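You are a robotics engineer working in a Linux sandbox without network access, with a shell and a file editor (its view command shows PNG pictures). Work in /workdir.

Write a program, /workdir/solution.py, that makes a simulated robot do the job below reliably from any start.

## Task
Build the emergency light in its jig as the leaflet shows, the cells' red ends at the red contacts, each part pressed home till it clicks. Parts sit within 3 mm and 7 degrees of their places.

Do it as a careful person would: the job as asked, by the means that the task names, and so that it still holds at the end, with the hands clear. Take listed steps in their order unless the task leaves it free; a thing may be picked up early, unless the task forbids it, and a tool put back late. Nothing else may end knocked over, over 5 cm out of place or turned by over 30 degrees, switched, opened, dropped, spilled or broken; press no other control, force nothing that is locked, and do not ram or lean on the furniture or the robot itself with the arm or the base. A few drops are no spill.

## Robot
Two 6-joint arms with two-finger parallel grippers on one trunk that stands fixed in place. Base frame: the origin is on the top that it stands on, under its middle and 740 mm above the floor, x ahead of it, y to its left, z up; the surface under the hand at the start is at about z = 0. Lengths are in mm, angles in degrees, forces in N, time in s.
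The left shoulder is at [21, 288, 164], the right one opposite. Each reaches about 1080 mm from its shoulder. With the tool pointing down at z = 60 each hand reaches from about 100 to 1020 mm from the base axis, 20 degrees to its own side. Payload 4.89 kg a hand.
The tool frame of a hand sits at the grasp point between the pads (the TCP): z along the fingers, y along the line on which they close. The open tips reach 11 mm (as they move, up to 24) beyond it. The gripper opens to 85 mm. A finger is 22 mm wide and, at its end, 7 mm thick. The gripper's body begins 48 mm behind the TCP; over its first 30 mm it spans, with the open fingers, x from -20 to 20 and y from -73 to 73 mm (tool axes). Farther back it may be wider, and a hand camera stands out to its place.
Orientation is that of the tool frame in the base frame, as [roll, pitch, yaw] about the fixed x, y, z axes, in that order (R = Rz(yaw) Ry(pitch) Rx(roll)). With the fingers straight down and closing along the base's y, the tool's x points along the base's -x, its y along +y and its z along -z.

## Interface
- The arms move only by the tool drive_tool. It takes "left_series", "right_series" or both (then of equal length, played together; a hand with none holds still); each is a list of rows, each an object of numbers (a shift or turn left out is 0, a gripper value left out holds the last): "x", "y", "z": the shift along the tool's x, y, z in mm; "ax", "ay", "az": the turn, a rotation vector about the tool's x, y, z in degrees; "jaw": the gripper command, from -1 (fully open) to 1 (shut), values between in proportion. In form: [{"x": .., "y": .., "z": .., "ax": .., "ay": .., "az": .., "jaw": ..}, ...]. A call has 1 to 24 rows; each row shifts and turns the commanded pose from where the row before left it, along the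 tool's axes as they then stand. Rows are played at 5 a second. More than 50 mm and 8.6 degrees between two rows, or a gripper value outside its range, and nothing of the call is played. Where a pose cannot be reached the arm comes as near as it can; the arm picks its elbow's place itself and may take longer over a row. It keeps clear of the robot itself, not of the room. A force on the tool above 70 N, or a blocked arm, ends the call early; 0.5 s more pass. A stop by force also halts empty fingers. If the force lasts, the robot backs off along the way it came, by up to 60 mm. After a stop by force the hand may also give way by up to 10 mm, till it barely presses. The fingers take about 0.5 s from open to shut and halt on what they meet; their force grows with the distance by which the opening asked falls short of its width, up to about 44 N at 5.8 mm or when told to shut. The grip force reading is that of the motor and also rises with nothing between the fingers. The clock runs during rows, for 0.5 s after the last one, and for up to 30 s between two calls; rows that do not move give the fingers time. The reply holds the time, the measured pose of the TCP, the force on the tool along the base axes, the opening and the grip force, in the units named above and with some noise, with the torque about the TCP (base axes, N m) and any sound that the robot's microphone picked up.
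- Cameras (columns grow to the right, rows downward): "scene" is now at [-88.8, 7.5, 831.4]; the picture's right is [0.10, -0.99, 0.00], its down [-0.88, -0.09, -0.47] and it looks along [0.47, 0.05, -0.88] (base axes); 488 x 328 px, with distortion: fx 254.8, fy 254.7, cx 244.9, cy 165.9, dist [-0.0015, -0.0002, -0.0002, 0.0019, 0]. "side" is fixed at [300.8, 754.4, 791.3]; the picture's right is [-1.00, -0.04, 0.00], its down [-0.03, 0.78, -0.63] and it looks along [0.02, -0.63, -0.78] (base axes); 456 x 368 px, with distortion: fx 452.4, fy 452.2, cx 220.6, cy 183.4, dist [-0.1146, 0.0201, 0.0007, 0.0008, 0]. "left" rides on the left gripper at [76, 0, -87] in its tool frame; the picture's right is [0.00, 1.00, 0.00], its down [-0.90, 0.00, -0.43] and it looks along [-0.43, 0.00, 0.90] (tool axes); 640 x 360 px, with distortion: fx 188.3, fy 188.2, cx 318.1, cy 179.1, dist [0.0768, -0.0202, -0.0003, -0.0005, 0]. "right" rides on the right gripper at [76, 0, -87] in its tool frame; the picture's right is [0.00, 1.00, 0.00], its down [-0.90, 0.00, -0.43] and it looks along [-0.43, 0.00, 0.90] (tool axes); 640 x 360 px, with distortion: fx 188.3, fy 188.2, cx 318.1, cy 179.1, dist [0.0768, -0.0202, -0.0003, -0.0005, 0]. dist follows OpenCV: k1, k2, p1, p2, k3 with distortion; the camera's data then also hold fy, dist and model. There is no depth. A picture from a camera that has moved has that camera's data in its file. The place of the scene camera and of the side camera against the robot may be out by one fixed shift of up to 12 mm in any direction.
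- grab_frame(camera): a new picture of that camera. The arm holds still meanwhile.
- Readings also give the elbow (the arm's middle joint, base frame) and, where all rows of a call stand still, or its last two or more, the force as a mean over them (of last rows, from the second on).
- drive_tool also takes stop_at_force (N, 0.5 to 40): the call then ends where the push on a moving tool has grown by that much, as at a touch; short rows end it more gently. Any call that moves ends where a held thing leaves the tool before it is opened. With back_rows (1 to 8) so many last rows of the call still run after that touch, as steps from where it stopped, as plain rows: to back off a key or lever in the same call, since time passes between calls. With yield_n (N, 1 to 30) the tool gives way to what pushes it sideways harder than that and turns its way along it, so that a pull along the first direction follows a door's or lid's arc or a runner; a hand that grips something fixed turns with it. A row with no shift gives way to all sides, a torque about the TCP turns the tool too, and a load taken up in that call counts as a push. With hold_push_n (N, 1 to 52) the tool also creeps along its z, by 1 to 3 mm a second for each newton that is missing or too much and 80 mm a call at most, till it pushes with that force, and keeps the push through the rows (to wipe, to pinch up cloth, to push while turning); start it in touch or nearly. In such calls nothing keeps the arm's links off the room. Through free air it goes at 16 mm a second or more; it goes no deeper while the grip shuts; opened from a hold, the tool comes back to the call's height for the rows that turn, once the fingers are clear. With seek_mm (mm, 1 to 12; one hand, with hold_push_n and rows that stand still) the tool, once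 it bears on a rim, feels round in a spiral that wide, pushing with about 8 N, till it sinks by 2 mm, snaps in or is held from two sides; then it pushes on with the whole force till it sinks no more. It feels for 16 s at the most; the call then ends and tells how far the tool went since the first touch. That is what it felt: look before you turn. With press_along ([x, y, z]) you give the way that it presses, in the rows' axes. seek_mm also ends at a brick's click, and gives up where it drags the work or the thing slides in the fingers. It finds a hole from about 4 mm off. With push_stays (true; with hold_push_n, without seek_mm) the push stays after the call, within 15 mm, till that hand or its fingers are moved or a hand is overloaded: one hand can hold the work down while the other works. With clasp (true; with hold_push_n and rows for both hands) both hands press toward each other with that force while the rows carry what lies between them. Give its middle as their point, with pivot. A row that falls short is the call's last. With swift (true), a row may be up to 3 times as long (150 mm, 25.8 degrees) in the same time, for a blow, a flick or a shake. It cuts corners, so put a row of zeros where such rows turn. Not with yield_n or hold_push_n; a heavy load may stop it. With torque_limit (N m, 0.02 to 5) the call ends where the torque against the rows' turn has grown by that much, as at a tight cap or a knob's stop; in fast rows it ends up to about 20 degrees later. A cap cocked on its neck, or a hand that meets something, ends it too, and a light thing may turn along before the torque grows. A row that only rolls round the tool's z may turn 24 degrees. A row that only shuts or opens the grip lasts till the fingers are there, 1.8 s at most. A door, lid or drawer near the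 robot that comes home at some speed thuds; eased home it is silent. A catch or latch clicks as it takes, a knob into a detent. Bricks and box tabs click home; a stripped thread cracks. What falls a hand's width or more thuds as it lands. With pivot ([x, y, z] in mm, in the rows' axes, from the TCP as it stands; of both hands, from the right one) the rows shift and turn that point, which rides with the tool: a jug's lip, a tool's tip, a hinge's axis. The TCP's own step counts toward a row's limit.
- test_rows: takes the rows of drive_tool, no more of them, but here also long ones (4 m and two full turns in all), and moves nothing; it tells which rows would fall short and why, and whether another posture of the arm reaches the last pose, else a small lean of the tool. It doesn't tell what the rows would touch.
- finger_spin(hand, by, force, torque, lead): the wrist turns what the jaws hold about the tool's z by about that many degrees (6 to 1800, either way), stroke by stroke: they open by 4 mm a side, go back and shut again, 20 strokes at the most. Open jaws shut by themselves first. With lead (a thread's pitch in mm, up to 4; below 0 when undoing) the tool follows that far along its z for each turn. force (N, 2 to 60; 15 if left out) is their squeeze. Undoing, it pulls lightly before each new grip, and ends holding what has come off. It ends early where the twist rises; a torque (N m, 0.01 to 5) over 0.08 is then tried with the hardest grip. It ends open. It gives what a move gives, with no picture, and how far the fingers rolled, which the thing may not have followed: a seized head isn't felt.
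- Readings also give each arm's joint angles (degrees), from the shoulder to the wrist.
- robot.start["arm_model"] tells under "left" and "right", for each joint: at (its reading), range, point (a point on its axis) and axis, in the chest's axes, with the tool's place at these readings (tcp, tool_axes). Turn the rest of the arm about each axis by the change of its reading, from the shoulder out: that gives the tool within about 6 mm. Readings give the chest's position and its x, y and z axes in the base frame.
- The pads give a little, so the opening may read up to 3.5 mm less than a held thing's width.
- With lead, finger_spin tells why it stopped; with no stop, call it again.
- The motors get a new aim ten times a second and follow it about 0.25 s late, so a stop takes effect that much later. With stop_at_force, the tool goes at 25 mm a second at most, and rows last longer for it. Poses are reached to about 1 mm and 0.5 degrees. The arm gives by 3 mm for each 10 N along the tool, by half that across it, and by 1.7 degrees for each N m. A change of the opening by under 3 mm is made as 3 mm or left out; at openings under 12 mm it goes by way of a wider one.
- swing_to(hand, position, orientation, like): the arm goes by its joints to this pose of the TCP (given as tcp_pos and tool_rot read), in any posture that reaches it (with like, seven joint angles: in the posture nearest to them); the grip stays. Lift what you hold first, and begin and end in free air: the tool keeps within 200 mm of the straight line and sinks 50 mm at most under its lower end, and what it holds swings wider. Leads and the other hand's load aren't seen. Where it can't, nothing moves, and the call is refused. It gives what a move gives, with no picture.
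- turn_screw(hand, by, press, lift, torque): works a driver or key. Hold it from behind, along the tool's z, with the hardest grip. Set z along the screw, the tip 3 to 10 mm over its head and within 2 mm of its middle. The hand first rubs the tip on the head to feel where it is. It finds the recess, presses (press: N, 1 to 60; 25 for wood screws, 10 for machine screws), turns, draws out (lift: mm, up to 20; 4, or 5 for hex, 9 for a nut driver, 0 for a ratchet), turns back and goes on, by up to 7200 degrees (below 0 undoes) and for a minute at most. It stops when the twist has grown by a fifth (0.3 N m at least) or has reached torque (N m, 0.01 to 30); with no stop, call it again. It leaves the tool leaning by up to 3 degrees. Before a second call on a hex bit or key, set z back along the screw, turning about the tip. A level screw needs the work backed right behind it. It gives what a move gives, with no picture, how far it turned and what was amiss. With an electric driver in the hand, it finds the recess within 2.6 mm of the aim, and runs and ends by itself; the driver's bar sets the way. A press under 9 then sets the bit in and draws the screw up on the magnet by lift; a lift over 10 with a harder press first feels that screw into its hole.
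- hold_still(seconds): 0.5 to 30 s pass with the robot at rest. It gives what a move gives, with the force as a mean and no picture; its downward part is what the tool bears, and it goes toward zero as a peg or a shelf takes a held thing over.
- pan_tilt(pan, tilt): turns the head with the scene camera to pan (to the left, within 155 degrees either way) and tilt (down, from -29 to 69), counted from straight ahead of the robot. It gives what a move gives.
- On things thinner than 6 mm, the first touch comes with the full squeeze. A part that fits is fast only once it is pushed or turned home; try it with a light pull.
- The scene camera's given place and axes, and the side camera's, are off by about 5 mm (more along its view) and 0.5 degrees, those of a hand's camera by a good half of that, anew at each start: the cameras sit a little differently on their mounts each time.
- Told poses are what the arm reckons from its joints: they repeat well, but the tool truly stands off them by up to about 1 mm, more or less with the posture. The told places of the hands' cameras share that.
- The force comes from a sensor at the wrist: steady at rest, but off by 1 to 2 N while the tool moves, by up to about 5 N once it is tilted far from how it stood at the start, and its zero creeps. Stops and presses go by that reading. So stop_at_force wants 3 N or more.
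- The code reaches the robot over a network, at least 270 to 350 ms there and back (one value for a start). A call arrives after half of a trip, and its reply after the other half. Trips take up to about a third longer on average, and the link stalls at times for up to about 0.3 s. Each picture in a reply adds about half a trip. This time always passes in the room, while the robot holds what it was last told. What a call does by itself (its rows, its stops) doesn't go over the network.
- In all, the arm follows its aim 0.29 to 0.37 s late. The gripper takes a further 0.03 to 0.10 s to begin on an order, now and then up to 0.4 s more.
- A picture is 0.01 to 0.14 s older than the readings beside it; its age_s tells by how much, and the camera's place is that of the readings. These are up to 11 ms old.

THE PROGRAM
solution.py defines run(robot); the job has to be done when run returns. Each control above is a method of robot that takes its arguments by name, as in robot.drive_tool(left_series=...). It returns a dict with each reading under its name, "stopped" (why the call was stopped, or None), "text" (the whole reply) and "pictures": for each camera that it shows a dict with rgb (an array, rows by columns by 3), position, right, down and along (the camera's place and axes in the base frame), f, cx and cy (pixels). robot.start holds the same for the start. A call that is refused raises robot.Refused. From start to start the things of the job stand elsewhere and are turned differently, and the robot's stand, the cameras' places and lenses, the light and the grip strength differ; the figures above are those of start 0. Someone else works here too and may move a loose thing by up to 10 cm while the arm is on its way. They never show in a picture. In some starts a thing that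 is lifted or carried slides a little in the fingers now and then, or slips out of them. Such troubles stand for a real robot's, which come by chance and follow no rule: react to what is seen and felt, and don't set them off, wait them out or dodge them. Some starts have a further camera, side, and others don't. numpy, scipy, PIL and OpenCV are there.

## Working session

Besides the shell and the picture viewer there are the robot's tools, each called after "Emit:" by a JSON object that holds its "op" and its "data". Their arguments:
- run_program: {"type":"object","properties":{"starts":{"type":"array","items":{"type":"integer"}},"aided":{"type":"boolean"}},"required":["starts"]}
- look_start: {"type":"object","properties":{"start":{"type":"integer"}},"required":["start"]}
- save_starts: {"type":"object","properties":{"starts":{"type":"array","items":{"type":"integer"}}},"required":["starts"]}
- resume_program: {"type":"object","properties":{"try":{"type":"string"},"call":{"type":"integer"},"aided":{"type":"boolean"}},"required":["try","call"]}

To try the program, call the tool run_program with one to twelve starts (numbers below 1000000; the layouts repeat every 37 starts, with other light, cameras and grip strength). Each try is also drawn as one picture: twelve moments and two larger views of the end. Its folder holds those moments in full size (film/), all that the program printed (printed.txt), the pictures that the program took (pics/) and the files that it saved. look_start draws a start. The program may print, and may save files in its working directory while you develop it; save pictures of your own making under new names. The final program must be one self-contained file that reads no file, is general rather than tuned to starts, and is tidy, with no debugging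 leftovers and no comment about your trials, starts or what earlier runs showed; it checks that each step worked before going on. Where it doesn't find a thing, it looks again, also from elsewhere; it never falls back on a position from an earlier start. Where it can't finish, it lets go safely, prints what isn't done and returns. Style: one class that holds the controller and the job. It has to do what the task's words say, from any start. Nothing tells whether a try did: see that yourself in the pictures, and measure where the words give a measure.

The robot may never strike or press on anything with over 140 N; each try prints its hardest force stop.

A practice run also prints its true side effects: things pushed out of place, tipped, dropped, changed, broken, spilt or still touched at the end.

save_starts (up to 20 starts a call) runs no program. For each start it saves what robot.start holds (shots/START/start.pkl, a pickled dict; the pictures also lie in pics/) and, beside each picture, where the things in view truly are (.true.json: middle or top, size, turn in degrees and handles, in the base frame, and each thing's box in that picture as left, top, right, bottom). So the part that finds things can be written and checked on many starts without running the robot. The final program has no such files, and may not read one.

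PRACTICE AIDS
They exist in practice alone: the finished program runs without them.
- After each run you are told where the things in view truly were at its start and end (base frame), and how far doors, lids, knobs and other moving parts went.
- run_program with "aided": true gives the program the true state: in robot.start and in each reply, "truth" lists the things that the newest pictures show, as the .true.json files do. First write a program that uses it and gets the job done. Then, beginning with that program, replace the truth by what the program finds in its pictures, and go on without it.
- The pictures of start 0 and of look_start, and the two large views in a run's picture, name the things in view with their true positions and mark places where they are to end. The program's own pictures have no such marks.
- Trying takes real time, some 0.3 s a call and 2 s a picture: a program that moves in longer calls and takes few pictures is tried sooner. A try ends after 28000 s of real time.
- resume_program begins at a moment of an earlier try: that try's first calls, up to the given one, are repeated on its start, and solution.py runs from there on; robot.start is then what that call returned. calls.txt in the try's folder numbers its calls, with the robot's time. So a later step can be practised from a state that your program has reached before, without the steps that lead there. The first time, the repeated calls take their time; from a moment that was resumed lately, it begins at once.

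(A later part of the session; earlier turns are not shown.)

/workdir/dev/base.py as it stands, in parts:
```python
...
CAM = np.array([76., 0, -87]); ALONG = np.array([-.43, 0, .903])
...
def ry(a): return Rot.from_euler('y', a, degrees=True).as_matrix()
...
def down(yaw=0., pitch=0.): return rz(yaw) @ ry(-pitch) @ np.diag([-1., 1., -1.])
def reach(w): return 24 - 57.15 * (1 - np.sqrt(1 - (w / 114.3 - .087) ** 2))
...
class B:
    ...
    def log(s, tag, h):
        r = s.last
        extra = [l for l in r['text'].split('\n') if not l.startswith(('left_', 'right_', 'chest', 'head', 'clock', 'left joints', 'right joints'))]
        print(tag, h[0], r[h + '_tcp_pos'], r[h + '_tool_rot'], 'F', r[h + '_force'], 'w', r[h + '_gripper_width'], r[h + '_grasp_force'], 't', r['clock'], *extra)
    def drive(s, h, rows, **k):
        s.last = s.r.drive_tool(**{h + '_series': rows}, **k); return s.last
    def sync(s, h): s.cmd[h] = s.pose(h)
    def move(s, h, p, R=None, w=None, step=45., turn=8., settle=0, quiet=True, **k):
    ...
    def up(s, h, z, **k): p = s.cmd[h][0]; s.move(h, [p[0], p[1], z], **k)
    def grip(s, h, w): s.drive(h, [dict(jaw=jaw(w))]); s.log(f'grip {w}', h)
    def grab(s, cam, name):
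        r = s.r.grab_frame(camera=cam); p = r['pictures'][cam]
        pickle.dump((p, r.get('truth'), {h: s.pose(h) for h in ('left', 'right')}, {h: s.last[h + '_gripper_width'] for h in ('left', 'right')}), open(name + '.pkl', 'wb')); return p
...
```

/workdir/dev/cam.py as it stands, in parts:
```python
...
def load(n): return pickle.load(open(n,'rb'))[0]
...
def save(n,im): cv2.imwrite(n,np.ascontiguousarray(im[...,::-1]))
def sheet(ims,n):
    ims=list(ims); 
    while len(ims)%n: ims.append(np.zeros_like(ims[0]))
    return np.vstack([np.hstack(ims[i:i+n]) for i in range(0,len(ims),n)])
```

```bash
cd /workdir/dev; cut -c1-260 ../runs/008_start0/printed.txt | head -12; python3 - <<'E'
from cam import *
d='../runs/008_start0/'
ims=[]
for n in ['g0_hand','g0_ho_l','g0_ho_r','g0_ho_l2','g0_hover','g0_done','g1_hand','g1_ho_l','g1_ho_r','g1_ho_l2','g1_hover','g1_done']:
    p=load(d+n+'.pkl'); ims.append(np.clip(cv2.resize(p['rgb'][130:290,240:400],None,fx=2,fy=2,interpolation=cv2.INTER_CUBIC)*1.6,0,255).astype(np.uint8))
save('/tmp/a.png',sheet(ims,6))
E
```

```text
grip 0 l [320.2, 426.9, 25.0] [179.9, 0.1, -162.9] F [-0.8, -0.3, 0.4] w 0.0 33.9 t 12.3
at r [249.4, 17.8, 142.5] [134.9, 0.1, 179.8] F [-1.1, -0.4, -0.6] w 24.5 0.0 t 22.9
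grip 0 r [249.3, 17.8, 142.4] [134.9, 0.1, 179.8] F [-1.6, -0.7, -0.9] w 0.0 31.7 t 25.2
left now l [250.0, 57.5, 129.2] [-180.0, -45.1, -89.8] F [0.3, 2.5, -1.5] w 0.0 33.7 t 25.2
grip 45 l [250.0, 57.5, 129.2] [-180.0, -45.1, -89.8] F [0.1, 2.4, -1.5] w 44.8 0.0 t 26.6
move [350.  178.8  41. ] -> r [350.2, 178.4, 47.8] [-179.9, -0.1, -179.9] F [0.2, 0.2, 1.0] w 0.0 33.7 t 39.2 stopped in row 8 (right hand): the force on the tool changed by as much as was asked; the commanded pose now lies on the row's line, as far along as t
g0 touch (seat [350.  178.8  42. ]) r [350.2, 178.4, 47.8] [-179.9, -0.1, -179.9] F [0.2, 0.2, 1.0] w 0.0 33.7 t 39.2 stopped in row 8 (right hand): the force on the tool changed by as much as was asked; the commanded pose now lies on the row's line, as far al
   push 10 r [350.2, 178.4, 47.7] [-179.9, -0.1, 180.0] F [-1.8, -2.0, 9.6] w 0.0 34.1 t 41.4
   push 20 r [350.2, 178.5, 47.7] [-179.9, -0.1, 180.0] F [-4.1, -5.2, 21.0] w 0.0 33.9 t 43.5
   push 30 r [350.3, 178.6, 47.6] [180.0, 0.0, -180.0] F [-5.5, -7.5, 30.3] w 0.0 33.7 t 45.5
   push 45 r [350.4, 178.7, 47.6] [180.0, 0.0, -180.0] F [-8.4, -11.5, 46.1] w 0.0 33.9 t 47.7
grip 17 r [350.1, 179.6, 48.3] [180.0, -0.1, -179.9] F [0.0, 2.5, 1.4] w 16.7 0.0 t 49.9
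```

View /tmp/a.png

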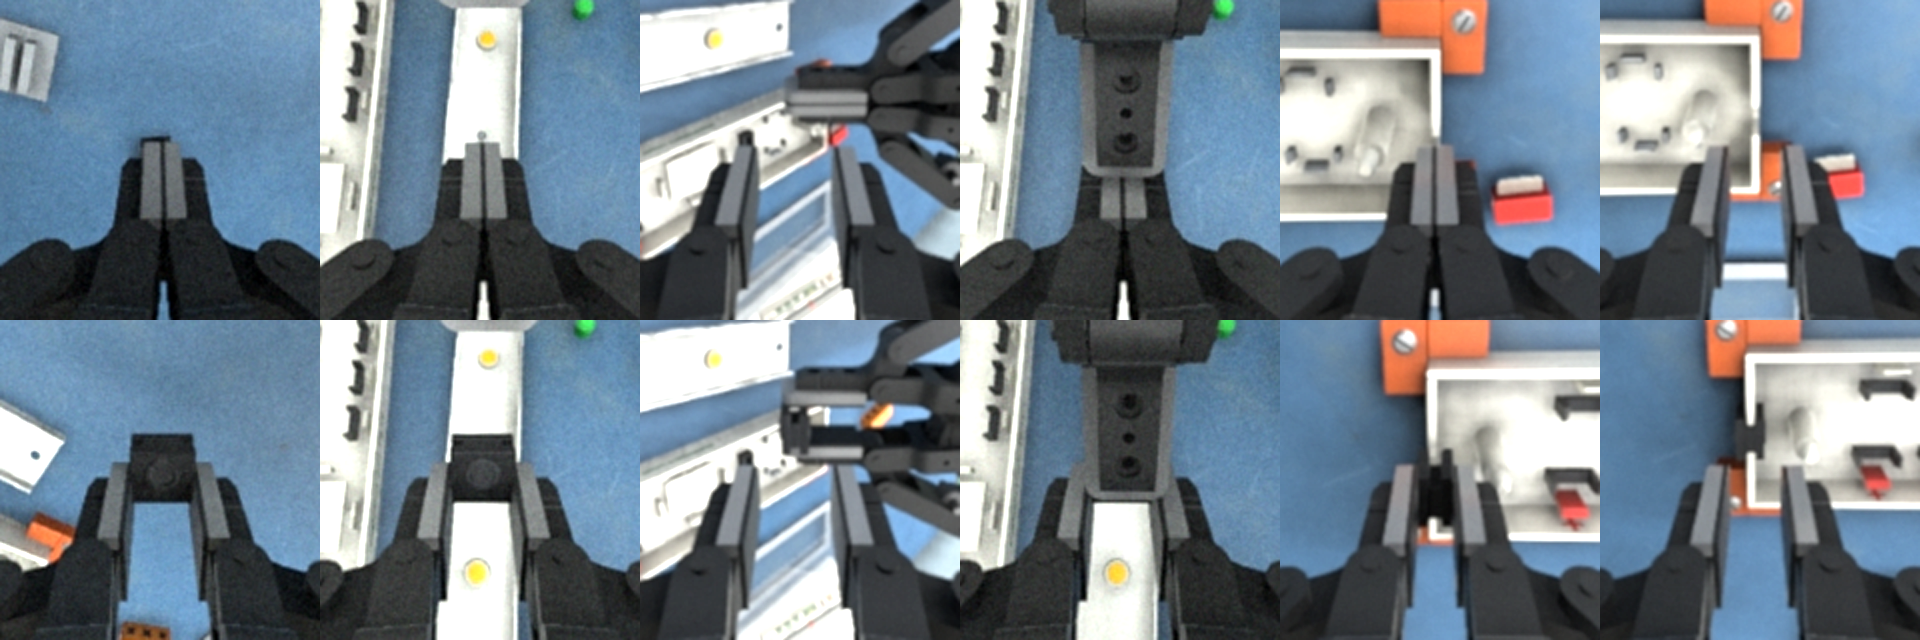

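```bash
cd /workdir; cat > dev/aid1.py <<'E'

class A(B):
    H = np.array([350., 20, 0])
    def goto(s, h, p, R, w=None, z=130):
        if s.cmd[h][0][2] < z - 1: s.up(h, z)
        s.move(h, [p[0], p[1], max(z, p[2])], R, w=w); s.move(h, p + [0, 0, 3], R); s.move(h, p, R, settle=2)
    def park(s, h): s.up(h, 200); s.move(h, [400, 330 if h == 'left' else -240, 220], down(0))
    def fresh(s, h, name, c):
        s.goto(h, np.array([c[0], c[1], 130.]), down(0)); r = s.r.grab_frame(camera=h)
        t = min((t for t in r['truth'] if name in t['name']), key=lambda t: np.linalg.norm(np.array(t['centre'][:2]) - c[:2]))
        print('truth', t['name'], t['centre'], t['yaw'], t['tilt'], t['foot_top_z']); return np.array(t['centre']), t['yaw']
    def pick(s, h, c, R, w, tip, ox=0., open_=16, name=None):
        p = np.array([c[0], c[1], tip]) - R @ [ox, 0, reach(w)]
        if name: s.goto(h, p + [0, 0, 35], R, w=min(85, w + open_)); s.grab(h, name + '_pre'); s.move(h, p, R, settle=2)
        else: s.goto(h, p, R, w=min(85, w + open_))
        s.grip(h, 0); s.up(h, 130)
    def push(s, h, fs=(10, 20, 30, 45)):
        for f in fs:
            s.drive(h, [{'x': 0.}] * 5, hold_push_n=f); s.log(f'   push {f}', h)
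    def press(s, h, R, p, name, fs=(10, 20, 30, 45), hover=22):
        s.goto(h, np.array(p) + [0, 0, hover], R); s.log('hover', h); s.grab(h, name + '_hover')
        s.move(h, np.array(p) - [0, 0, 3], R, step=3, stop_at_force=4.); s.sync(h); print(f'{name} seat {np.round(p,1)}')
        s.push(h, fs)
    def rise(s, h, dz=40):
        s.drive(h, [dict(z=-dz / 2), dict(z=-dz / 2), dict(x=0), dict(x=0)]); s.log('risen', h); s.sync(h)
    def release(s, h, w, name):
        s.grip(h, w); s.rise(h); s.grab(h, name + '_done')
    def handover(s, top, zc, depth, thick, name):
        P = np.array([250., 30, 130]); Rg = down(90, -45)
        s.move('left', P - Rg @ [top, 0, zc], Rg, settle=2)
        z = -Rg[:, 0]; y = -Rg[:, 2]; Rr = np.c_[np.cross(y, z), y, z]
        p = P + z * (depth - 24)
        s.move('right', p - z * 45, Rr, w=thick + 12, settle=2); s.grab('right', name + '_ho_r'); s.grab('left', name + '_ho_l')
        s.move('right', p, Rr, settle=2); s.grab('left', name + '_ho_l2')
        s.grip('right', 0); s.grip('left', 45)
        s.move('left', s.cmd['left'][0] - Rg[:, 2] * 60); s.park('left')

def run(robot):
    b = A(robot); H = b.H
    b.park('left'); b.park('right')
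    for i, (c, Y) in enumerate([([311, 424], 158.75), ([162, 176], -158.75)]):
        c, top = b.fresh('left', 'grommet', np.array(c))
        b.pick('left', c, down(top + 180), 20, 1.5, 10.5, name=f'g{i}'); b.grab('left', f'g{i}_hand')
        b.handover(20, reach(20) + 1.5 - 6, 6, 12, f'g{i}')
        b.goto('right', H + [0, Y, 70], down(0)); b.grab('right', f'g{i}_hover'); b.move('right', H + [0, Y, 56], step=3, stop_at_force=4.); b.log('in', 'right')
        b.release('right', 16, f'g{i}'); b.grip('right', 0)
        b.press('right', down(0), H + [0, Y, 48], f'g{i}p', hover=10); b.rise('right'); b.grip('right', 40); b.grab('right', f'g{i}_end'); b.park('right')
    b.pick('left', [389, 221], down(-82), 22, 1.5, 0, 10); b.goto('left', np.array([450, 330, 25.5]), down(-82)); b.grip('left', 35)
    c, yaw = b.fresh('left', 'fuse', np.array([450, 330]))
    b.pick('left', c, down(yaw), 26, 1.5, 7, 10, name='f'); b.grab('left', 'f_hand')
    b.handover(18, reach(26) + 1.5 - 6, 9, 12, 'f')
    b.press('right', down(0), H + [0, 72, 29 - 9 + 24], 'f', hover=28); b.release('right', 18, 'f'); b.park('right')
    c, yaw = b.fresh('left', 'terminal', np.array([368, 287]))
    b.pick('left', c, down(yaw + 90), 16, 8, name='t')
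    b.press('left', down(0), H + [0, 106, 3 + 8 + 24], 't'); b.release('left', 20, 't')
    c, yaw = b.fresh('left', 'board', np.array([547, 290]))
    b.pick('left', c, down(yaw + 90), 20, 8, name='b', open_=12)
    b.press('left', down(0), H + [0, 22, 7 + 8 + 24], 'b'); b.release('left', 30, 'b'); b.park('left')
    for i, (c, Y) in enumerate([([319, -304], -35), ([472, -248], -67), ([464, -289], -99)]):
        c, yaw = b.fresh('right', 'green cell', np.array(c))
        b.pick('right', c, down(yaw + 90 - (180 if i == 0 else 0), 7 if i else 0), 14, c[2] - 5, name=f'c{i}', open_=10)
        b.press('right', down(0 if i else 180), H + [0, Y, 12 - 5 + 24], f'c{i}', hover=25); b.release('right', 19, f'c{i}')
E
cat dev/base.py dev/aid1.py > solution.py; sed -i 's/ the commanded pose now lies.*//' solution.py; sed -i "s/\*extra)/*[e[:150] for e in extra if not e.startswith('hardest')])/" dev/base.py; cat dev/base.py dev/aid1.py > solution.py
```

```text
(no output)
```

Emit:
{"op": "run_program", "data": {"starts": [0], "aided": true}}

```text
start 0: the program ran to its end; ended at 406 s after 266 calls; force stops 0; side effects: none; picture: runs/009_start0/film.png
truly, at the start (base frame, mm): white led strip middle [248.0, 4.0, 5.0], turned -93.0 degrees; green cell middle [472.0, -248.0, 13.0], turned -100.0 degrees; green cell middle [464.0, -289.0, 13.0], turned -100.0 degrees; green cell middle [319.0, -304.0, 7.0], turned 51.0 degrees; charger board middle [547.0, 290.0, 9.0], turned -92.0 degrees; red fuse middle [389.0, 218.0, 6.0], turned -172.0 degrees; terminal block middle [368.0, 287.0, 9.0], turned -162.0 degrees; cable grommet middle [311.0, 424.0, 6.0], turned -163.0 degrees; cable grommet middle [162.0, 176.0, 6.0], turned -149.0 degrees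; opal dome middle [383.0, -272.0, 7.0], turned -133.0 degrees; opal dome middle [244.0, -364.0, 7.0], turned -70.0 degrees; pilot cap middle [176.0, -90.0, 7.0], turned 53.0 degrees; clear cover middle [489.0, 53.0, 17.0], turned -90.0 degrees; emergency light leaflet middle [641.0, 8.0, 133.0], turned -90.0 degrees; cell rest middle [464.0, -289.0, 6.0], turned -100.0 degrees; emergency light housing middle [350.0, 20.0, 21.0], turned -90.0 degrees
truly, at the end (base frame, mm): white led strip middle [248.0, 4.0, 5.0], turned -93.0 degrees; green cell middle [351.0, -47.0, 15.0], turned -90.0 degrees; green cell middle [349.0, -77.0, 24.0], turned -91.0 degrees; green cell middle [348.0, -91.0, 13.0], turned -43.0 degrees; charger board middle [351.0, 42.0, 17.0], turned -90.0 degrees; red fuse middle [430.0, 256.0, 6.0], turned 179.0 degrees; terminal block middle [351.0, 126.0, 13.0], turned -90.0 degrees; cable grommet middle [351.0, 179.0, 15.0], turned 89.0 degrees; cable grommet middle [351.0, -138.0, 15.0], turned 90.0 degrees; opal dome middle [383.0, -272.0, 7.0], turned -133.0 degrees; opal dome middle [244.0, -364.0, 7.0], turned -70.0 degrees; pilot cap middle [176.0, -90.0, 7.0], turned 53.0 degrees; clear cover middle [489.0, 53.0, 17.0], turned -90.0 degrees; emergency light housing middle [351.0, 20.0, 21.0], turned -90.0 degrees; fuse stand middle [345.0, 350.0, 6.0], turned -90.0 degrees; cell rest middle [464.0, -289.0, 6.0], turned -100.0 degrees
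7, 0.0, 35.1] F [0.0, 0.6, 0.2] w 13.7 44.5 t 326.2
   push 45 r [346.1, -88.7, 39.9] [-178.2, 0.6, 35.2] F [-4.8, -5.3, 41.4] w 13.7 43.4 t 328.1
grip 19 r [346.4, -88.4, 40.1] [-178.2, 0.6, 35.1] F [0.2, 0.6, -0.1] w 19.3 0.1 t 330.2
risen r [345.0, -89.2, 64.6] [-178.5, 0.0, 35.1] F [0.2, 0.4, -0.5] w 19.3 0.0 t 331.9
truth green cell [472.0, -248.0, 13.0] -100.0 8 [5.0, 21.0]
grip 0 r [469.2, -247.3, 32.5] [179.8, 7.3, 170.0] F [-0.1, -0.1, 0.3] w 13.7 44.2 t 349.0
hover r [350.1, -46.9, 56.1] [179.8, 0.3, 179.8] F [0.6, 0.8, -0.3] w 13.7 44.1 t 355.6
move [350. -47.  28.] -> r [350.3, -46.9, 39.9] [179.8, 0.3, 179.8] F [0.1, 0.2, -1.8] w 13.7 43.8 t 358.4 stopped in row 8 (right hand): the force on the tool changed by as much as was asked; the commanded pose now lies on the row's line, as far along as t
c1 seat [350. -47.  31.]
   push 10 r [350.6, -47.2, 38.6] [179.8, 0.4, 179.8] F [-3.0, -1.7, 10.3] w 13.7 43.9 t 360.3
   push 20 r [350.5, -47.2, 37.1] [179.8, 0.5, 179.8] F [-5.3, -3.6, 21.1] w 13.7 43.5 t 362.2
   push 30 r [351.2, -46.9, 32.6] [179.9, 0.5, -179.8] F [-5.1, -3.8, 22.2] w 13.7 43.8 t 364.2 heard: snap
   push 45 r [351.7, -47.0, 28.1] [179.9, 0.4, -179.8] F [-7.5, -7.5, 45.1] w 13.7 43.4 t 366.1
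grip 19 r [351.7, -47.0, 28.1] [179.9, 0.3, -179.8] F [-0.2, 0.4, 0.2] w 19.3 0.1 t 368.3
risen r [350.3, -47.0, 51.8] [179.9, 0.3, -179.8] F [-0.1, 0.5, -0.6] w 19.3 0.1 t 370.0
truth green cell [464.0, -289.0, 13.0] -100.0 8 [5.0, 21.0]
grip 0 r [460.2, -288.2, 31.7] [-179.8, 6.9, 169.9] F [0.0, 0.1, 0.6] w 13.7 43.7 t 384.4
hover r [349.3, -78.7, 56.0] [-179.9, 0.0, 179.8] F [0.0, 0.5, 0.0] w 13.7 43.9 t 390.9
move [350. -79.  28.] -> r [350.4, -78.5, 49.3] [-179.9, 0.0, 179.8] F [-0.2, 0.0, 0.6] w 13.7 43.7 t 393.1 stopped in row 4 (right hand): the force on the tool changed by as much as was asked; the commanded pose now lies on the row's line, as far along as t
c2 seat [350. -79.  31.]
   push 10 r [350.8, -78.4, 49.1] [-179.9, 0.5, 179.8] F [0.8, -0.9, 10.0] w 13.7 44.2 t 395.0
   push 20 r [350.7, -78.0, 45.8] [-179.9, 0.4, 179.8] F [-3.7, -1.7, 17.3] w 13.7 43.7 t 396.9
   push 30 r [350.6, -78.0, 44.3] [-179.6, 0.6, 179.8] F [-5.9, -4.2, 31.5] w 13.7 43.6 t 398.8
   push 45 r [350.6, -78.0, 44.2] [-179.7, 0.7, 179.8] F [-9.7, -2.8, 44.4] w 13.7 43.8 t 400.7
grip 19 r [351.0, -77.9, 44.7] [-179.6, 0.7, 179.8] F [0.1, 0.5, 0.0] w 19.3 0.0 t 403.4
risen r [349.6, -78.9, 67.2] [180.0, 0.0, 179.8] F [-0.1, 0.4, -0.4] w 19.3 0.1 t 405.1
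```

```bash
cd /workdir; cut -c1-230 $(ls -d runs/*|tail -1)/printed.txt | sed 's/the force on the tool changed by as much as was asked.*//; s/stopped in row/stop/'
```

```text
truth cable grommet [311.0, 424.0, 6.0] -163.0 90 [0.0, 12.0]
grip 0 l [320.6, 426.9, 25.3] [-180.0, -0.1, -162.9] F [-0.1, 0.0, 0.6] w 20.0 43.4 t 20.0
grip 0 r [249.5, 17.1, 143.0] [135.1, 0.2, -179.8] F [-1.5, -0.5, -0.4] w 12.4 43.9 t 32.5
grip 45 l [249.6, 57.7, 129.3] [180.0, -45.1, -89.9] F [-0.2, 2.3, -2.6] w 44.8 0.2 t 33.8
in r [350.0, 178.8, 56.2] [179.9, 0.0, -179.9] F [0.2, 0.3, 0.4] w 12.4 43.9 t 47.2
grip 16 r [349.9, 178.7, 56.2] [179.9, 0.0, 180.0] F [0.0, -0.1, 0.4] w 16.0 0.0 t 48.6
risen r [349.8, 178.7, 96.5] [179.9, 0.0, -179.9] F [0.0, 0.0, -0.5] w 16.0 0.1 t 50.3
grip 0 r [349.8, 178.7, 96.4] [179.9, 0.0, 180.0] F [-0.2, 0.0, -0.1] w 0.0 33.0 t 52.1
hover r [349.9, 178.9, 57.7] [179.9, 0.0, 180.0] F [-0.3, 0.0, 0.5] w 0.0 33.1 t 57.2
move [350.  178.8  45. ] -> r [350.2, 179.1, 48.8] [179.9, 0.0, 180.0] F [-0.3, 0.2, 1.1] w 0.0 34.1 t 59.6 stop 5 (right hand): 
g0p seat [350.  178.8  48. ]
   push 10 r [350.4, 179.2, 48.6] [179.9, 0.0, -179.9] F [-1.6, -2.1, 9.9] w 0.0 33.6 t 61.5
   push 20 r [350.5, 178.9, 47.8] [179.9, 0.0, -179.9] F [-3.3, -4.7, 18.7] w 0.0 33.4 t 63.4 heard: snap
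   push 30 r [350.5, 179.0, 47.8] [179.9, 0.0, -179.9] F [-5.3, -7.6, 29.7] w 0.0 33.6 t 65.4
   push 45 r [350.6, 179.0, 47.7] [179.7, 0.1, -179.9] F [-8.1, -8.7, 45.1] w 0.0 34.2 t 67.3
risen r [350.3, 178.7, 68.1] [179.9, 0.0, -179.9] F [0.1, 0.2, -0.2] w 0.0 32.7 t 69.0
grip 40 r [350.3, 178.7, 68.0] [179.9, 0.0, -180.0] F [-0.1, 0.3, -0.3] w 40.0 0.1 t 70.3
truth cable grommet [162.0, 176.0, 6.0] -149.0 90 [0.0, 12.0]
grip 0 l [171.1, 181.0, 25.1] [-180.0, 0.0, -148.9] F [-0.8, 0.3, 0.0] w 20.0 43.3 t 88.9
grip 0 r [249.0, 17.6, 142.9] [135.3, 0.0, 179.8] F [-1.2, -3.5, -1.0] w 12.4 44.0 t 101.2
grip 45 l [249.7, 57.5, 129.3] [-179.9, -45.0, -90.1] F [-0.2, 1.7, -2.0] w 44.8 0.1 t 102.5
in r [349.6, -138.9, 57.1] [-179.7, 0.1, -180.0] F [0.0, 0.0, 0.2] w 12.4 43.6 t 115.9
grip 16 r [349.5, -138.9, 57.0] [-179.7, 0.1, -179.9] F [-0.2, 0.4, 0.2] w 16.0 0.0 t 117.2
risen r [348.9, -139.1, 97.2] [-179.7, 0.1, -180.0] F [-0.2, 0.0, -0.4] w 16.0 0.0 t 118.9
grip 0 r [348.9, -139.1, 97.0] [-179.7, 0.1, -180.0] F [-0.2, 0.0, -0.2] w 0.0 33.1 t 120.7
hover r [350.5, -138.9, 58.2] [179.8, 0.0, -180.0] F [0.2, 0.3, 0.1] w 0.0 33.3 t 125.8
move [ 350.  -138.8   45. ] -> r [350.5, -138.1, 49.2] [179.9, 0.0, -180.0] F [0.8, 0.3, 1.1] w 0.0 33.6 t 128.3 stop 5 (right hand): 
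g1p seat [ 350.  -138.8   48. ]
   push 10 r [350.7, -137.9, 49.0] [179.8, 0.2, 180.0] F [0.2, -0.5, 8.4] w 0.0 33.9 t 130.2
   push 20 r [350.9, -137.8, 48.8] [179.9, 0.2, 180.0] F [-1.4, -1.6, 19.3] w 0.0 33.8 t 132.1
   push 30 r [350.7, -138.2, 47.8] [179.9, 0.0, -179.9] F [-7.4, -3.9, 32.0] w 0.0 34.4 t 134.1 heard: snap
   push 45 r [350.8, -138.2, 47.8] [179.9, 0.1, -179.9] F [-10.7, -5.6, 46.0] w 0.0 34.2 t 136.0
risen r [350.4, -138.3, 72.0] [179.8, 0.0, 180.0] F [-0.4, 0.1, -0.4] w 0.0 32.9 t 137.7
grip 40 r [350.4, -138.3, 71.9] [179.8, 0.0, 180.0] F [-0.1, 0.1, -0.2] w 40.0 0.1 t 139.0
grip 0 l [388.9, 220.8, 25.2] [-179.9, -0.1, 98.2] F [0.0, 0.4, -0.3] w 0.0 34.9 t 149.9
grip 35 l [449.7, 330.0, 25.6] [-179.9, -0.1, 98.2] F [-0.6, 0.5, -0.5] w 34.7 0.1 t 157.6
truth red fuse [442.0, 265.0, 6.0] -176.0 90 [0.0, 12.0]
grip 0 l [434.5, 264.6, 25.0] [179.9, -0.1, 4.3] F [-0.6, 0.6, 0.3] w 25.9 43.5 t 176.8
move [250.   56.1 130.7] -> l [426.9, 254.0, 129.7] [178.9, -1.2, 0.7] F [-0.3, 0.4, -0.7] w 25.9 44.2 t 179.9 left hand out of reach, approached as far as the arm can: row 1 (row 1: joint 6 at its end (1 is at the shoulder); shor
grip 0 r [250.0, 19.5, 140.0] [135.2, -0.2, 179.8] F [-1.2, -0.4, -0.8] w 0.0 35.6 t 187.1
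grip 45 l [426.9, 254.2, 129.8] [178.8, -1.2, 0.7] F [-0.5, 0.5, -0.5] w 44.8 0.2 t 188.4 heard: thud
move [426.9 296.4 172.1] -> l [426.6, 259.2, 137.4] [179.2, -1.4, 1.2] F [-0.4, 0.3, -0.7] w 44.8 0.1 t 189.6 left hand out of reach, approached as far as the arm can: row 1 (row 1: joint 6 at its end (1 is at the shoulder); short
hover r [351.3, 91.8, 71.4] [-179.9, -0.1, -180.0] F [-0.1, 0.6, 0.6] w 0.0 35.7 t 201.4
f seat [350.  92.  44.]
   push 10 r [351.4, 91.3, 36.7] [-179.9, 0.0, 180.0] F [-1.8, -1.8, 10.9] w 0.0 34.5 t 206.9
   push 20 r [351.4, 91.3, 36.6] [-179.8, 0.0, 180.0] F [-3.8, -4.0, 20.3] w 0.0 35.5 t 208.8
   push 30 r [351.4, 91.3, 36.5] [-179.8, 0.0, 180.0] F [-6.0, -6.4, 30.1] w 0.0 35.5 t 210.7
   push 45 r [351.4, 91.4, 36.4] [-179.8, 0.0, 180.0] F [-8.7, -9.6, 44.9] w 0.0 34.2 t 212.7
grip 18 r [351.5, 91.4, 36.6] [-179.7, 0.0, 180.0] F [-0.3, 0.4, 0.1] w 18.0 0.1 t 214.8
risen r [350.9, 91.3, 58.2] [-179.7, 0.0, 180.0] F [0.2, 0.2, -0.2] w 18.0 0.1 t 216.6
truth terminal block [368.0, 287.0, 9.0] -162.0 0 [0.0, 18.0]
grip 0 l [367.1, 286.8, 32.2] [-179.9, 0.1, 107.9] F [-0.4, 0.4, 0.3] w 16.0 44.1 t 234.9
hover l [349.3, 126.1, 57.4] [-179.9, 0.1, 179.8] F [-0.2, 0.2, -0.6] w 16.0 44.0 t 242.0
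move [350. 126.  32.] -> l [349.7, 126.0, 37.5] [-179.9, 0.1, 179.8] F [-1.0, -0.1, 1.1] w 16.0 43.8 t 245.2 stop 9 (left hand): 
t seat [350. 126.  35.]
   push 10 l [350.0, 125.9, 37.4] [-179.9, 0.1, 179.8] F [-2.6, 1.1, 8.8] w 16.0 43.6 t 247.1
   push 20 l [350.1, 125.9, 37.3] [-179.9, 0.1, 179.8] F [-5.1, 2.6, 20.1] w 16.0 43.7 t 249.0
   push 30 l [350.0, 125.8, 37.2] [-179.9, 0.3, 179.8] F [-4.5, 3.6, 28.1] w 16.0 43.6 t 250.9
   push 45 l [349.3, 126.4, 36.3] [-179.9, 0.1, 179.8] F [-10.9, 5.9, 45.0] w 16.0 44.1 t 252.8 heard: snap
grip 20 l [349.4, 126.4, 36.2] [-179.9, 0.2, 179.8] F [-0.3, 0.7, -0.2] w 19.6 0.0 t 254.5
risen l [349.3, 126.2, 61.0] [-179.9, 0.2, 179.8] F [-0.7, 0.5, -0.5] w 19.6 0.0 t 256.2
truth charger board [547.0, 290.0, 9.0] -92.0 0 [0.0, 19.0]
grip 0 l [547.2, 289.7, 30.8] [179.9, -0.1, 178.0] F [-0.3, 0.7, -0.3] w 20.0 43.5 t 271.1
hover l [350.1, 42.3, 60.6] [-180.0, -0.4, -179.9] F [-0.3, -0.2, -0.5] w 20.0 43.3 t 278.0
move [350.  42.  36.] -> l [349.7, 42.5, 38.9] [-180.0, -0.4, -179.9] F [-0.3, 0.3, 0.7] w 20.0 43.9 t 281.4 stop 9 (left hand): 
b seat [350.  42.  39.]
   push 10 l [350.1, 42.0, 38.7] [-180.0, -0.2, -179.9] F [0.1, 2.5, 10.4] w 20.0 44.1 t 283.3
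   push 20 l [350.2, 42.2, 37.7] [179.9, -0.2, -179.9] F [-2.2, 4.9, 16.7] w 20.0 43.9 t 285.2 heard: snap
   push 30 l [350.3, 42.2, 37.7] [179.9, -0.2, -179.9] F [-7.3, 5.5, 29.9] w 20.0 44.0 t 287.1
   push 45 l [350.3, 42.1, 37.7] [179.9, -0.2, -179.9] F [-10.7, 8.1, 43.5] w 20.0 43.4 t 289.0
grip 30 l [350.4, 42.1, 37.5] [-180.0, -0.2, -179.9] F [0.0, 0.3, -0.3] w 29.5 0.0 t 290.8
risen l [349.2, 41.8, 61.5] [-180.0, -0.2, -179.9] F [-0.2, 1.4, -1.4] w 29.5 0.0 t 292.5
truth green cell [319.0, -304.0, 7.0] 51.0 0 [0.0, 14.0]
grip 0 r [318.6, -303.9, 24.4] [179.9, 0.0, 141.2] F [0.0, 0.4, 0.2] w 13.7 44.1 t 309.9
move [350. -15. 130.] -> r [342.3, -89.4, 128.7] [-179.5, -0.1, 36.0] F [0.0, 0.1, -0.3] w 13.7 43.8 t 315.1 right hand out of reach, approached as far as the arm can: row 14 (row 14: joint 6 at its end (1 is at the shoulder); sho
move [350. -15.  59.] -> r [343.2, -89.5, 127.8] [-179.4, -0.2, 36.1] F [-0.2, 0.1, -0.2] w 13.7 44.0 t 316.2 right hand out of reach, approached as far as the arm can: row 1 (row 1: joint 6 at its end (1 is at the shoulder); shor
move [350. -15.  56.] -> r [344.3, -89.5, 127.6] [-179.4, -0.2, 35.6] F [-0.3, 0.2, 0.1] w 13.7 43.4 t 317.4 right hand out of reach, approached as far as the arm can: row 1 (row 1: joint 6 at its end (1 is at the shoulder); short
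hover r [344.3, -89.5, 127.6] [-179.4, -0.2, 35.6] F [-0.3, 0.2, 0.1] w 13.7 43.4 t 317.4 right hand out of reach, approached as far as the arm can: row 1 (row 1: joint 6 at its end (1 is at the shoulder); short by 20.0 mm and 7.0
move [350. -15.  28.] -> r [345.4, -89.4, 122.1] [-178.7, 0.0, 35.1] F [-0.1, 0.5, -0.2] w 13.7 44.3 t 320.4 right hand out of reach, approached as far as the arm can: row 2 (row 2: joint 6 at its end (1 is at the shoulder); short
c0 seat [350. -15.  31.]
   push 10 r [345.5, -89.3, 105.4] [-178.7, 0.0, 35.1] F [-0.2, 0.7, -0.1] w 13.7 44.0 t 322.3
   push 20 r [346.0, -89.1, 75.9] [-178.7, 0.0, 35.1] F [0.0, 0.4, 0.0] w 13.7 44.0 t 324.2
   push 30 r [345.7, -88.8, 46.1] [-178.7, 0.0, 35.1] F [0.0, 0.6, 0.2] w 13.7 44.5 t 326.2
   push 45 r [346.1, -88.7, 39.9] [-178.2, 0.6, 35.2] F [-4.8, -5.3, 41.4] w 13.7 43.4 t 328.1
grip 19 r [346.4, -88.4, 40.1] [-178.2, 0.6, 35.1] F [0.2, 0.6, -0.1] w 19.3 0.1 t 330.2
risen r [345.0, -89.2, 64.6] [-178.5, 0.0, 35.1] F [0.2, 0.4, -0.5] w 19.3 0.0 t 331.9
truth green cell [472.0, -248.0, 13.0] -100.0 8 [5.0, 21.0]
grip 0 r [469.2, -247.3, 32.5] [179.8, 7.3, 170.0] F [-0.1, -0.1, 0.3] w 13.7 44.2 t 349.0
hover r [350.1, -46.9, 56.1] [179.8, 0.3, 179.8] F [0.6, 0.8, -0.3] w 13.7 44.1 t 355.6
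move [350. -47.  28.] -> r [350.3, -46.9, 39.9] [179.8, 0.3, 179.8] F [0.1, 0.2, -1.8] w 13.7 43.8 t 358.4 stop 8 (right hand): 
c1 seat [350. -47.  31.]
   push 10 r [350.6, -47.2, 38.6] [179.8, 0.4, 179.8] F [-3.0, -1.7, 10.3] w 13.7 43.9 t 360.3
   push 20 r [350.5, -47.2, 37.1] [179.8, 0.5, 179.8] F [-5.3, -3.6, 21.1] w 13.7 43.5 t 362.2
   push 30 r [351.2, -46.9, 32.6] [179.9, 0.5, -179.8] F [-5.1, -3.8, 22.2] w 13.7 43.8 t 364.2 heard: snap
   push 45 r [351.7, -47.0, 28.1] [179.9, 0.4, -179.8] F [-7.5, -7.5, 45.1] w 13.7 43.4 t 366.1
grip 19 r [351.7, -47.0, 28.1] [179.9, 0.3, -179.8] F [-0.2, 0.4, 0.2] w 19.3 0.1 t 368.3
risen r [350.3, -47.0, 51.8] [179.9, 0.3, -179.8] F [-0.1, 0.5, -0.6] w 19.3 0.1 t 370.0
truth green cell [464.0, -289.0, 13.0] -100.0 8 [5.0, 21.0]
grip 0 r [460.2, -288.2, 31.7] [-179.8, 6.9, 169.9] F [0.0, 0.1, 0.6] w 13.7 43.7 t 384.4
hover r [349.3, -78.7, 56.0] [-179.9, 0.0, 179.8] F [0.0, 0.5, 0.0] w 13.7 43.9 t 390.9
move [350. -79.  28.] -> r [350.4, -78.5, 49.3] [-179.9, 0.0, 179.8] F [-0.2, 0.0, 0.6] w 13.7 43.7 t 393.1 stop 4 (right hand): 
c2 seat [350. -79.  31.]
   push 10 r [350.8, -78.4, 49.1] [-179.9, 0.5, 179.8] F [0.8, -0.9, 10.0] w 13.7 44.2 t 395.0
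   push 20 r [350.7, -78.0, 45.8] [-179.9, 0.4, 179.8] F [-3.7, -1.7, 17.3] w 13.7 43.7 t 396.9
   push 30 r [350.6, -78.0, 44.3] [-179.6, 0.6, 179.8] F [-5.9, -4.2, 31.5] w 13.7 43.6 t 398.8
   push 45 r [350.6, -78.0, 44.2] [-179.7, 0.7, 179.8] F [-9.7, -2.8, 44.4] w 13.7 43.8 t 400.7
grip 19 r [351.0, -77.9, 44.7] [-179.6, 0.7, 179.8] F [0.1, 0.5, 0.0] w 19.3 0.0 t 403.4
risen r [349.6, -78.9, 67.2] [180.0, 0.0, 179.8] F [-0.1, 0.4, -0.4] w 19.3 0.1 t 405.1
```

```bash
cd /workdir; python3 - <<'E'
s=open('dev/aid1.py').read()
s=s[:s.index('def run')]+'''
def run(robot):
    b = A(robot); H = b.H
    b.park('left'); b.park('right')
    for k in range(3):
        c, yaw = b.fresh('left', 'fuse', np.array([389, 221]))
        b.pick('left', c + [0, 3, 0], down(yaw + 90), 22, 1.5, 0, 10)
        if b.last['left_gripper_width'] > 10: break
    b.goto('left', np.array([450, 330, 25.5]), down(90 - 160)); b.grip('left', 35)
    c, yaw = b.fresh('left', 'fuse', np.array([450, 330]))
    b.move('left', [c[0], c[1], 130], down(100))
    b.pick('left', c, down(yaw), 26, 1.5, 7, 10, name='f'); b.grab('left', 'f_hand')
    b.handover(18, reach(26) + 1.5 - 6, 9, 12, 'f')
    b.press('right', down(0), H + [0, 72, 26 - 9 + 24], 'f', hover=28); b.release('right', 18, 'f'); b.park('right')
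    c, yaw = b.fresh('left', 'strip', np.array([248, 4]))
    b.pick('left', c, down(yaw), 46, 1.5, name='s')
    b.press('left', down(-90), H + [0, 0, 31 + 1.5 + reach(46)], 's', hover=16); b.release('left', 56, 's'); b.park('left')
    c, yaw = b.fresh('right', 'cap', np.array([176, -90]))
    b.pick('right', c, down(0), 13, 4, name='p')
    b.press('right', down(0), H + [0, 0, 33 + 4 + 24], 'p', hover=15); b.release('right', 22, 'p')
    for i, (c, Y) in enumerate([([383, -272], -70), ([244, -364], 70)]):
        c, yaw = b.fresh('right', 'dome', np.array(c))
        b.pick('right', c, down(0), 30, 1.5, name=f'd{i}')
        b.press('right', down(0), H + [0, Y, 33 + 1.5 + reach(30)], f'd{i}', hover=15); b.release('right', 40, f'd{i}')
    b.park('right')
    c, yaw = b.fresh('left', 'cover', np.array([489, 53]))
    b.goto('left', np.array([c[0] + 70, c[1] + 140, 110]), down(0)); b.grab('left', 'v_end')
    b.goto('left', np.array([c[0] + 20, c[1], 110]), down(0)); b.grab('left', 'v_mid')
    b.pick('left', c, down(yaw), 62, 15, open_=20, name='v')
    b.goto('left', np.array([250, 0, 200]), down(-90)); b.grab('left', 'v_hand')
    Rv = down(90, 60); b.move('right', np.array([250, -160, 175]) - Rv @ (CAM + ry(22) @ ALONG * 150), Rv); b.grab('right', 'v_side'); 
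    b.move('left', [250, 0, 200], down(-60)); b.grab('right', 'v_side2'); b.move('left', [250, 0, 200], down(-90)); b.park('right')
    b.press('left', down(-90), H + [0, 0, 24 + 12 + reach(62)], 'v', hover=30); b.release('left', 80, 'v'); b.park('left')
'''
open('dev/aid2.py','w').write(s)
E
cat dev/base.py dev/aid2.py > solution.py
```

```text
(no output)
```

Emit:
{"op": "run_program", "data": {"starts": [0], "aided": true}}

```text
start 0: the program ran to its end; ended at 315 s after 200 calls; force stops 0; side effects: none; picture: runs/010_start0/film.png
truly, at the start (base frame, mm): white led strip middle [248.0, 4.0, 5.0], turned -93.0 degrees; green cell middle [472.0, -248.0, 13.0], turned -100.0 degrees; green cell middle [464.0, -289.0, 13.0], turned -100.0 degrees; green cell middle [319.0, -304.0, 7.0], turned 51.0 degrees; charger board middle [547.0, 290.0, 9.0], turned -92.0 degrees; red fuse middle [389.0, 218.0, 6.0], turned -172.0 degrees; terminal block middle [368.0, 287.0, 9.0], turned -162.0 degrees; cable grommet middle [311.0, 424.0, 6.0], turned -163.0 degrees; cable grommet middle [162.0, 176.0, 6.0], turned -149.0 degrees; opal dome middle [383.0, -272.0, 7.0], turned -133.0 degrees; opal dome middle [244.0, -364.0, 7.0], turned -70.0 degrees; pilot cap middle [176.0, -90.0, 7.0], turned 53.0 degrees; clear cover middle [489.0, 53.0, 17.0], turned -90.0 degrees; emergency light leaflet middle [641.0, 8.0, 133.0], turned -90.0 degrees; cell rest middle [464.0, -289.0, 6.0], turned -100.0 degrees; emergency light housing middle [350.0, 20.0, 21.0], turned -90.0 degrees
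truly, at the end (base frame, mm): white led strip middle [350.0, 20.0, 37.0], turned -90.0 degrees; green cell middle [472.0, -248.0, 13.0], turned -100.0 degrees; green cell middle [464.0, -289.0, 13.0], turned -100.0 degrees; green cell middle [319.0, -304.0, 7.0], turned 51.0 degrees; charger board middle [547.0, 290.0, 9.0], turned -92.0 degrees; red fuse middle [145.0, 120.0, 6.0], turned 19.0 degrees; terminal block middle [368.0, 287.0, 9.0], turned -162.0 degrees; cable grommet middle [311.0, 424.0, 6.0], turned -163.0 degrees; cable grommet middle [162.0, 176.0, 6.0], turned -149.0 degrees; opal dome middle [350.0, -50.0, 41.0], turned -133.0 degrees; opal dome middle [244.0, -364.0, 7.0], turned -70.0 degrees; pilot cap middle [350.0, 20.0, 41.0], turned 58.0 degrees; clear cover middle [350.0, 19.0, 37.0], turned -90.0 degrees; fuse stand middle [345.0, 350.0, 6.0], turned -90.0 degrees; cell rest middle [464.0, -289.0, 6.0], turned -100.0 degrees; emergency light housing middle [350.0, 19.0, 21.0], turned -90.0 degrees
ht hand out of reach, approached as far as the arm can: row 1 (row 1: the arm would meet the robot's body; short by 36.0 mm and 0.0 degrees)
move [ 244.  -364.    24.6] -> r [249.9, -349.1, 130.4] [-179.9, -0.4, -179.9] F [-0.4, 0.3, 0.1] w 46.4 0.1 t 215.3 right hand out of reach, approached as far as the arm can: row 1 (row 1: the arm would meet the robot's body; short by 36.0 mm and 0.0 degrees)
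grip 0 r [249.9, -349.0, 130.4] [-179.9, -0.4, -179.9] F [0.0, 0.5, 0.5] w 0.0 35.5 t 216.6
hover r [351.0, 89.7, 73.3] [180.0, 0.3, -179.9] F [0.4, 0.0, 0.7] w 0.0 35.7 t 223.8
move [350.   90.   54.6] -> r [350.7, 90.0, 61.3] [180.0, 0.3, -179.9] F [0.2, 0.5, 1.0] w 0.0 33.7 t 226.2 stopped in row 6 (right hand): the force on the tool changed by as much as was asked; the commanded pose now lies on the row's line, as far along as t
d1 seat [350.   90.   57.6]
   push 10 r [350.7, 90.0, 61.2] [180.0, 0.3, -179.9] F [-1.6, -2.2, 10.2] w 0.0 33.8 t 228.2
   push 20 r [350.7, 90.0, 61.0] [180.0, 0.4, -179.9] F [-3.3, -3.6, 19.6] w 0.0 33.7 t 230.1
   push 30 r [350.7, 90.1, 60.9] [180.0, 0.4, -179.9] F [-6.1, -7.2, 31.8] w 0.0 33.3 t 232.0
   push 45 r [350.8, 90.1, 60.8] [179.9, 0.4, -179.9] F [-8.3, -10.3, 44.1] w 0.0 34.2 t 233.9
grip 40 r [350.7, 90.1, 61.2] [180.0, 0.3, -179.9] F [-0.1, 0.0, 0.1] w 40.0 0.0 t 236.2
risen r [350.4, 89.9, 82.0] [180.0, 0.3, -179.9] F [-0.2, 0.2, -0.6] w 40.0 0.1 t 237.9
truth clear cover [489.0, 53.0, 17.0] -90.0 0 [0.0, 35.0]
grip 0 l [487.5, 52.4, 33.7] [-179.9, 0.0, 90.0] F [-0.2, 0.4, 0.4] w 56.0 43.9 t 270.1
hover l [349.0, 19.8, 84.9] [-179.9, -0.1, 90.2] F [-0.4, 0.9, -0.9] w 56.0 43.3 t 294.3
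move [350.   20.   50.7] -> l [348.9, 19.7, 57.6] [-179.9, -0.1, 90.2] F [-0.6, 0.7, -1.3] w 56.0 43.4 t 298.0 stopped in row 12 (left hand): the force on the tool changed by as much as was asked; the commanded pose now lies on the row's line, as far along as t
v seat [350.   20.   53.7]
   push 10 l [349.8, 18.9, 54.7] [180.0, 0.2, 89.9] F [-2.9, 1.2, 13.4] w 56.0 43.9 t 299.9
   push 20 l [350.0, 18.8, 54.6] [180.0, 0.2, 89.9] F [-1.1, 1.8, 17.6] w 56.0 43.5 t 301.8
   push 30 l [349.7, 19.1, 53.7] [180.0, 0.1, 89.9] F [-3.2, 6.6, 28.4] w 56.0 43.9 t 303.7 heard: snap
   push 45 l [349.8, 18.8, 53.0] [179.9, 0.3, 90.0] F [-6.2, 6.4, 42.6] w 56.0 43.8 t 305.6
grip 80 l [349.8, 18.7, 52.7] [179.9, 0.3, 90.1] F [-0.6, 0.6, -0.3] w 79.9 0.0 t 307.8
risen l [348.7, 19.4, 75.7] [-179.7, 0.0, 90.1] F [-0.8, 0.3, -0.5] w 79.9 0.1 t 309.5
```

```bash
cd /workdir; cut -c1-200 $(ls -d runs/*|tail -1)/printed.txt | sed 's/the force on the tool changed by as much as was asked.*//; s/stopped in row/stop/' | head -42
```

```text
truth red fuse [389.0, 218.0, 6.0] -172.0 90 [0.0, 12.0]
grip 0 l [388.3, 220.7, 25.0] [-179.9, 0.0, 98.2] F [-0.3, 0.1, 0.4] w 22.0 44.1 t 19.9
grip 35 l [449.3, 330.6, 25.5] [179.9, 0.0, 110.2] F [-0.1, 0.1, 0.4] w 34.7 0.0 t 27.3
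truth red fuse [451.0, 327.0, 6.0] -160.0 90 [0.0, 12.0]
grip 0 l [444.4, 325.9, 25.0] [180.0, 0.0, 1.4] F [0.1, 0.5, 0.4] w 27.2 44.5 t 47.5
move [250.   56.1 130.7] -> l [175.5, 133.3, 131.5] [-180.0, -45.1, -108.6] F [0.5, 1.8, -2.4] w 27.2 43.9 t 53.9
grip 0 r [249.4, 19.1, 140.3] [135.1, 0.0, -179.8] F [-1.4, 0.2, -0.6] w 0.0 31.1 t 60.9
grip 45 l [175.6, 133.4, 131.5] [-180.0, -45.1, -108.6] F [0.7, 1.8, -1.9] w 44.5 0.2 t 62.1 heard: thud
move [175.5 175.7 173.9] -> l [175.2, 142.9, 140.6] [-180.0, -45.1, -108.6] F [1.0, 1.8, -2.0] w 44.8 0.1 t 63.3 left hand out of reach, approached as far as the arm can: row 1 (row 1: the arm would m
hover r [350.3, 92.2, 69.2] [-180.0, 0.1, -180.0] F [-0.1, 0.3, 0.6] w 0.0 31.4 t 72.8
f seat [350.  92.  41.]
   push 10 r [350.3, 92.3, 36.8] [179.8, 0.1, 180.0] F [-1.6, 1.0, 9.9] w 0.0 34.0 t 78.3
   push 20 r [350.3, 92.4, 36.7] [179.9, 0.1, 180.0] F [-3.6, -4.5, 19.9] w 0.0 34.4 t 80.2
   push 30 r [350.3, 92.4, 36.7] [179.9, 0.1, 180.0] F [-5.4, -7.0, 30.0] w 0.0 33.8 t 82.1
   push 45 r [350.3, 92.4, 36.6] [179.9, 0.1, 180.0] F [-8.5, -10.5, 44.8] w 0.0 34.2 t 84.0
grip 18 r [350.3, 92.4, 36.7] [-180.0, 0.1, -180.0] F [-0.1, 0.4, 0.3] w 18.0 0.0 t 86.3
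risen r [350.4, 91.6, 58.3] [179.9, 0.1, -180.0] F [0.1, 0.1, -0.4] w 18.0 0.1 t 88.0
truth white led strip [248.0, 4.0, 5.0] -93.0 0 [0.0, 9.0]
grip 0 l [248.0, 5.1, 23.4] [-179.9, 0.3, 87.3] F [-1.0, 0.5, -0.4] w 46.1 43.5 t 108.5
hover l [350.5, 20.7, 70.0] [-179.9, 0.2, 90.3] F [-0.5, 0.2, -1.4] w 46.1 43.5 t 114.5
move [350.   20.   50.6] -> l [350.5, 20.9, 55.0] [-179.9, 0.3, 90.3] F [-0.8, 0.3, 1.4] w 46.1 43.5 t 117.3 stop 7 (left hand): 
s seat [350.   20.   53.6]
   push 10 l [350.5, 20.9, 55.0] [-179.9, 0.3, 90.3] F [-1.9, 1.9, 7.8] w 46.1 43.4 t 119.2
   push 20 l [350.6, 20.8, 55.0] [-179.9, 0.3, 90.3] F [-5.1, 5.1, 21.6] w 46.1 43.1 t 121.1
   push 30 l [350.6, 20.7, 54.7] [-179.9, 0.3, 90.2] F [-6.9, 6.7, 29.0] w 46.1 43.9 t 123.0
   push 45 l [350.6, 20.4, 53.7] [-179.9, 0.2, 90.1] F [-10.0, 8.9, 44.0] w 46.1 44.1 t 124.9
grip 56 l [350.6, 20.3, 53.6] [-179.9, 0.2, 90.1] F [-0.2, 0.5, 0.1] w 56.0 0.1 t 127.2
risen l [350.4, 21.2, 77.4] [-179.9, 0.2, 90.1] F [-0.8, 0.2, -0.3] w 56.0 0.0 t 128.9
truth pilot cap [176.0, -90.0, 7.0] 53.0 0 [0.0, 13.0]
grip 0 r [176.2, -89.6, 27.8] [179.9, 0.1, -180.0] F [0.2, 0.2, 0.5] w 12.8 44.1 t 147.1
hover r [350.4, 21.1, 75.8] [179.9, 0.1, -180.0] F [0.2, 0.2, 0.4] w 12.8 44.0 t 153.3
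move [350.  20.  58.] -> r [350.3, 21.1, 63.0] [179.9, 0.1, -180.0] F [0.2, 0.1, 1.0] w 12.8 44.5 t 155.9 stop 6 (right hand): 
p seat [350.  20.  61.]
   push 10 r [350.5, 21.3, 62.8] [179.9, 0.3, -180.0] F [0.5, -1.2, 9.9] w 12.8 44.0 t 157.9
   push 20 r [350.6, 20.8, 61.8] [-180.0, 0.1, 180.0] F [-3.7, -3.8, 21.1] w 12.8 44.2 t 159.8 heard: snap
   push 30 r [350.6, 20.8, 61.5] [179.9, 0.3, -180.0] F [-2.8, -5.0, 27.7] w 12.8 44.3 t 161.7
   push 45 r [351.3, 21.0, 58.1] [179.9, 0.3, -180.0] F [-6.4, -8.5, 45.8] w 12.8 43.7 t 163.6
grip 22 r [351.3, 21.1, 58.1] [179.9, 0.1, 180.0] F [0.7, 0.3, 0.2] w 21.6 0.1 t 165.8
risen r [350.2, 20.9, 80.0] [179.9, 0.1, 180.0] F [0.0, 0.4, -0.1] w 21.6 0.1 t 167.6
truth opal dome [383.0, -272.0, 7.0] -133.0 0 [0.0, 14.0]
grip 0 r [382.7, -271.6, 25.5] [179.9, 0.1, 180.0] F [-0.1, 0.0, -0.2] w 30.1 43.7 t 182.4
hover r [350.4, -49.5, 72.9] [179.9, 0.1, 180.0] F [-0.2, 0.3, 0.4] w 30.1 43.7 t 188.6
```

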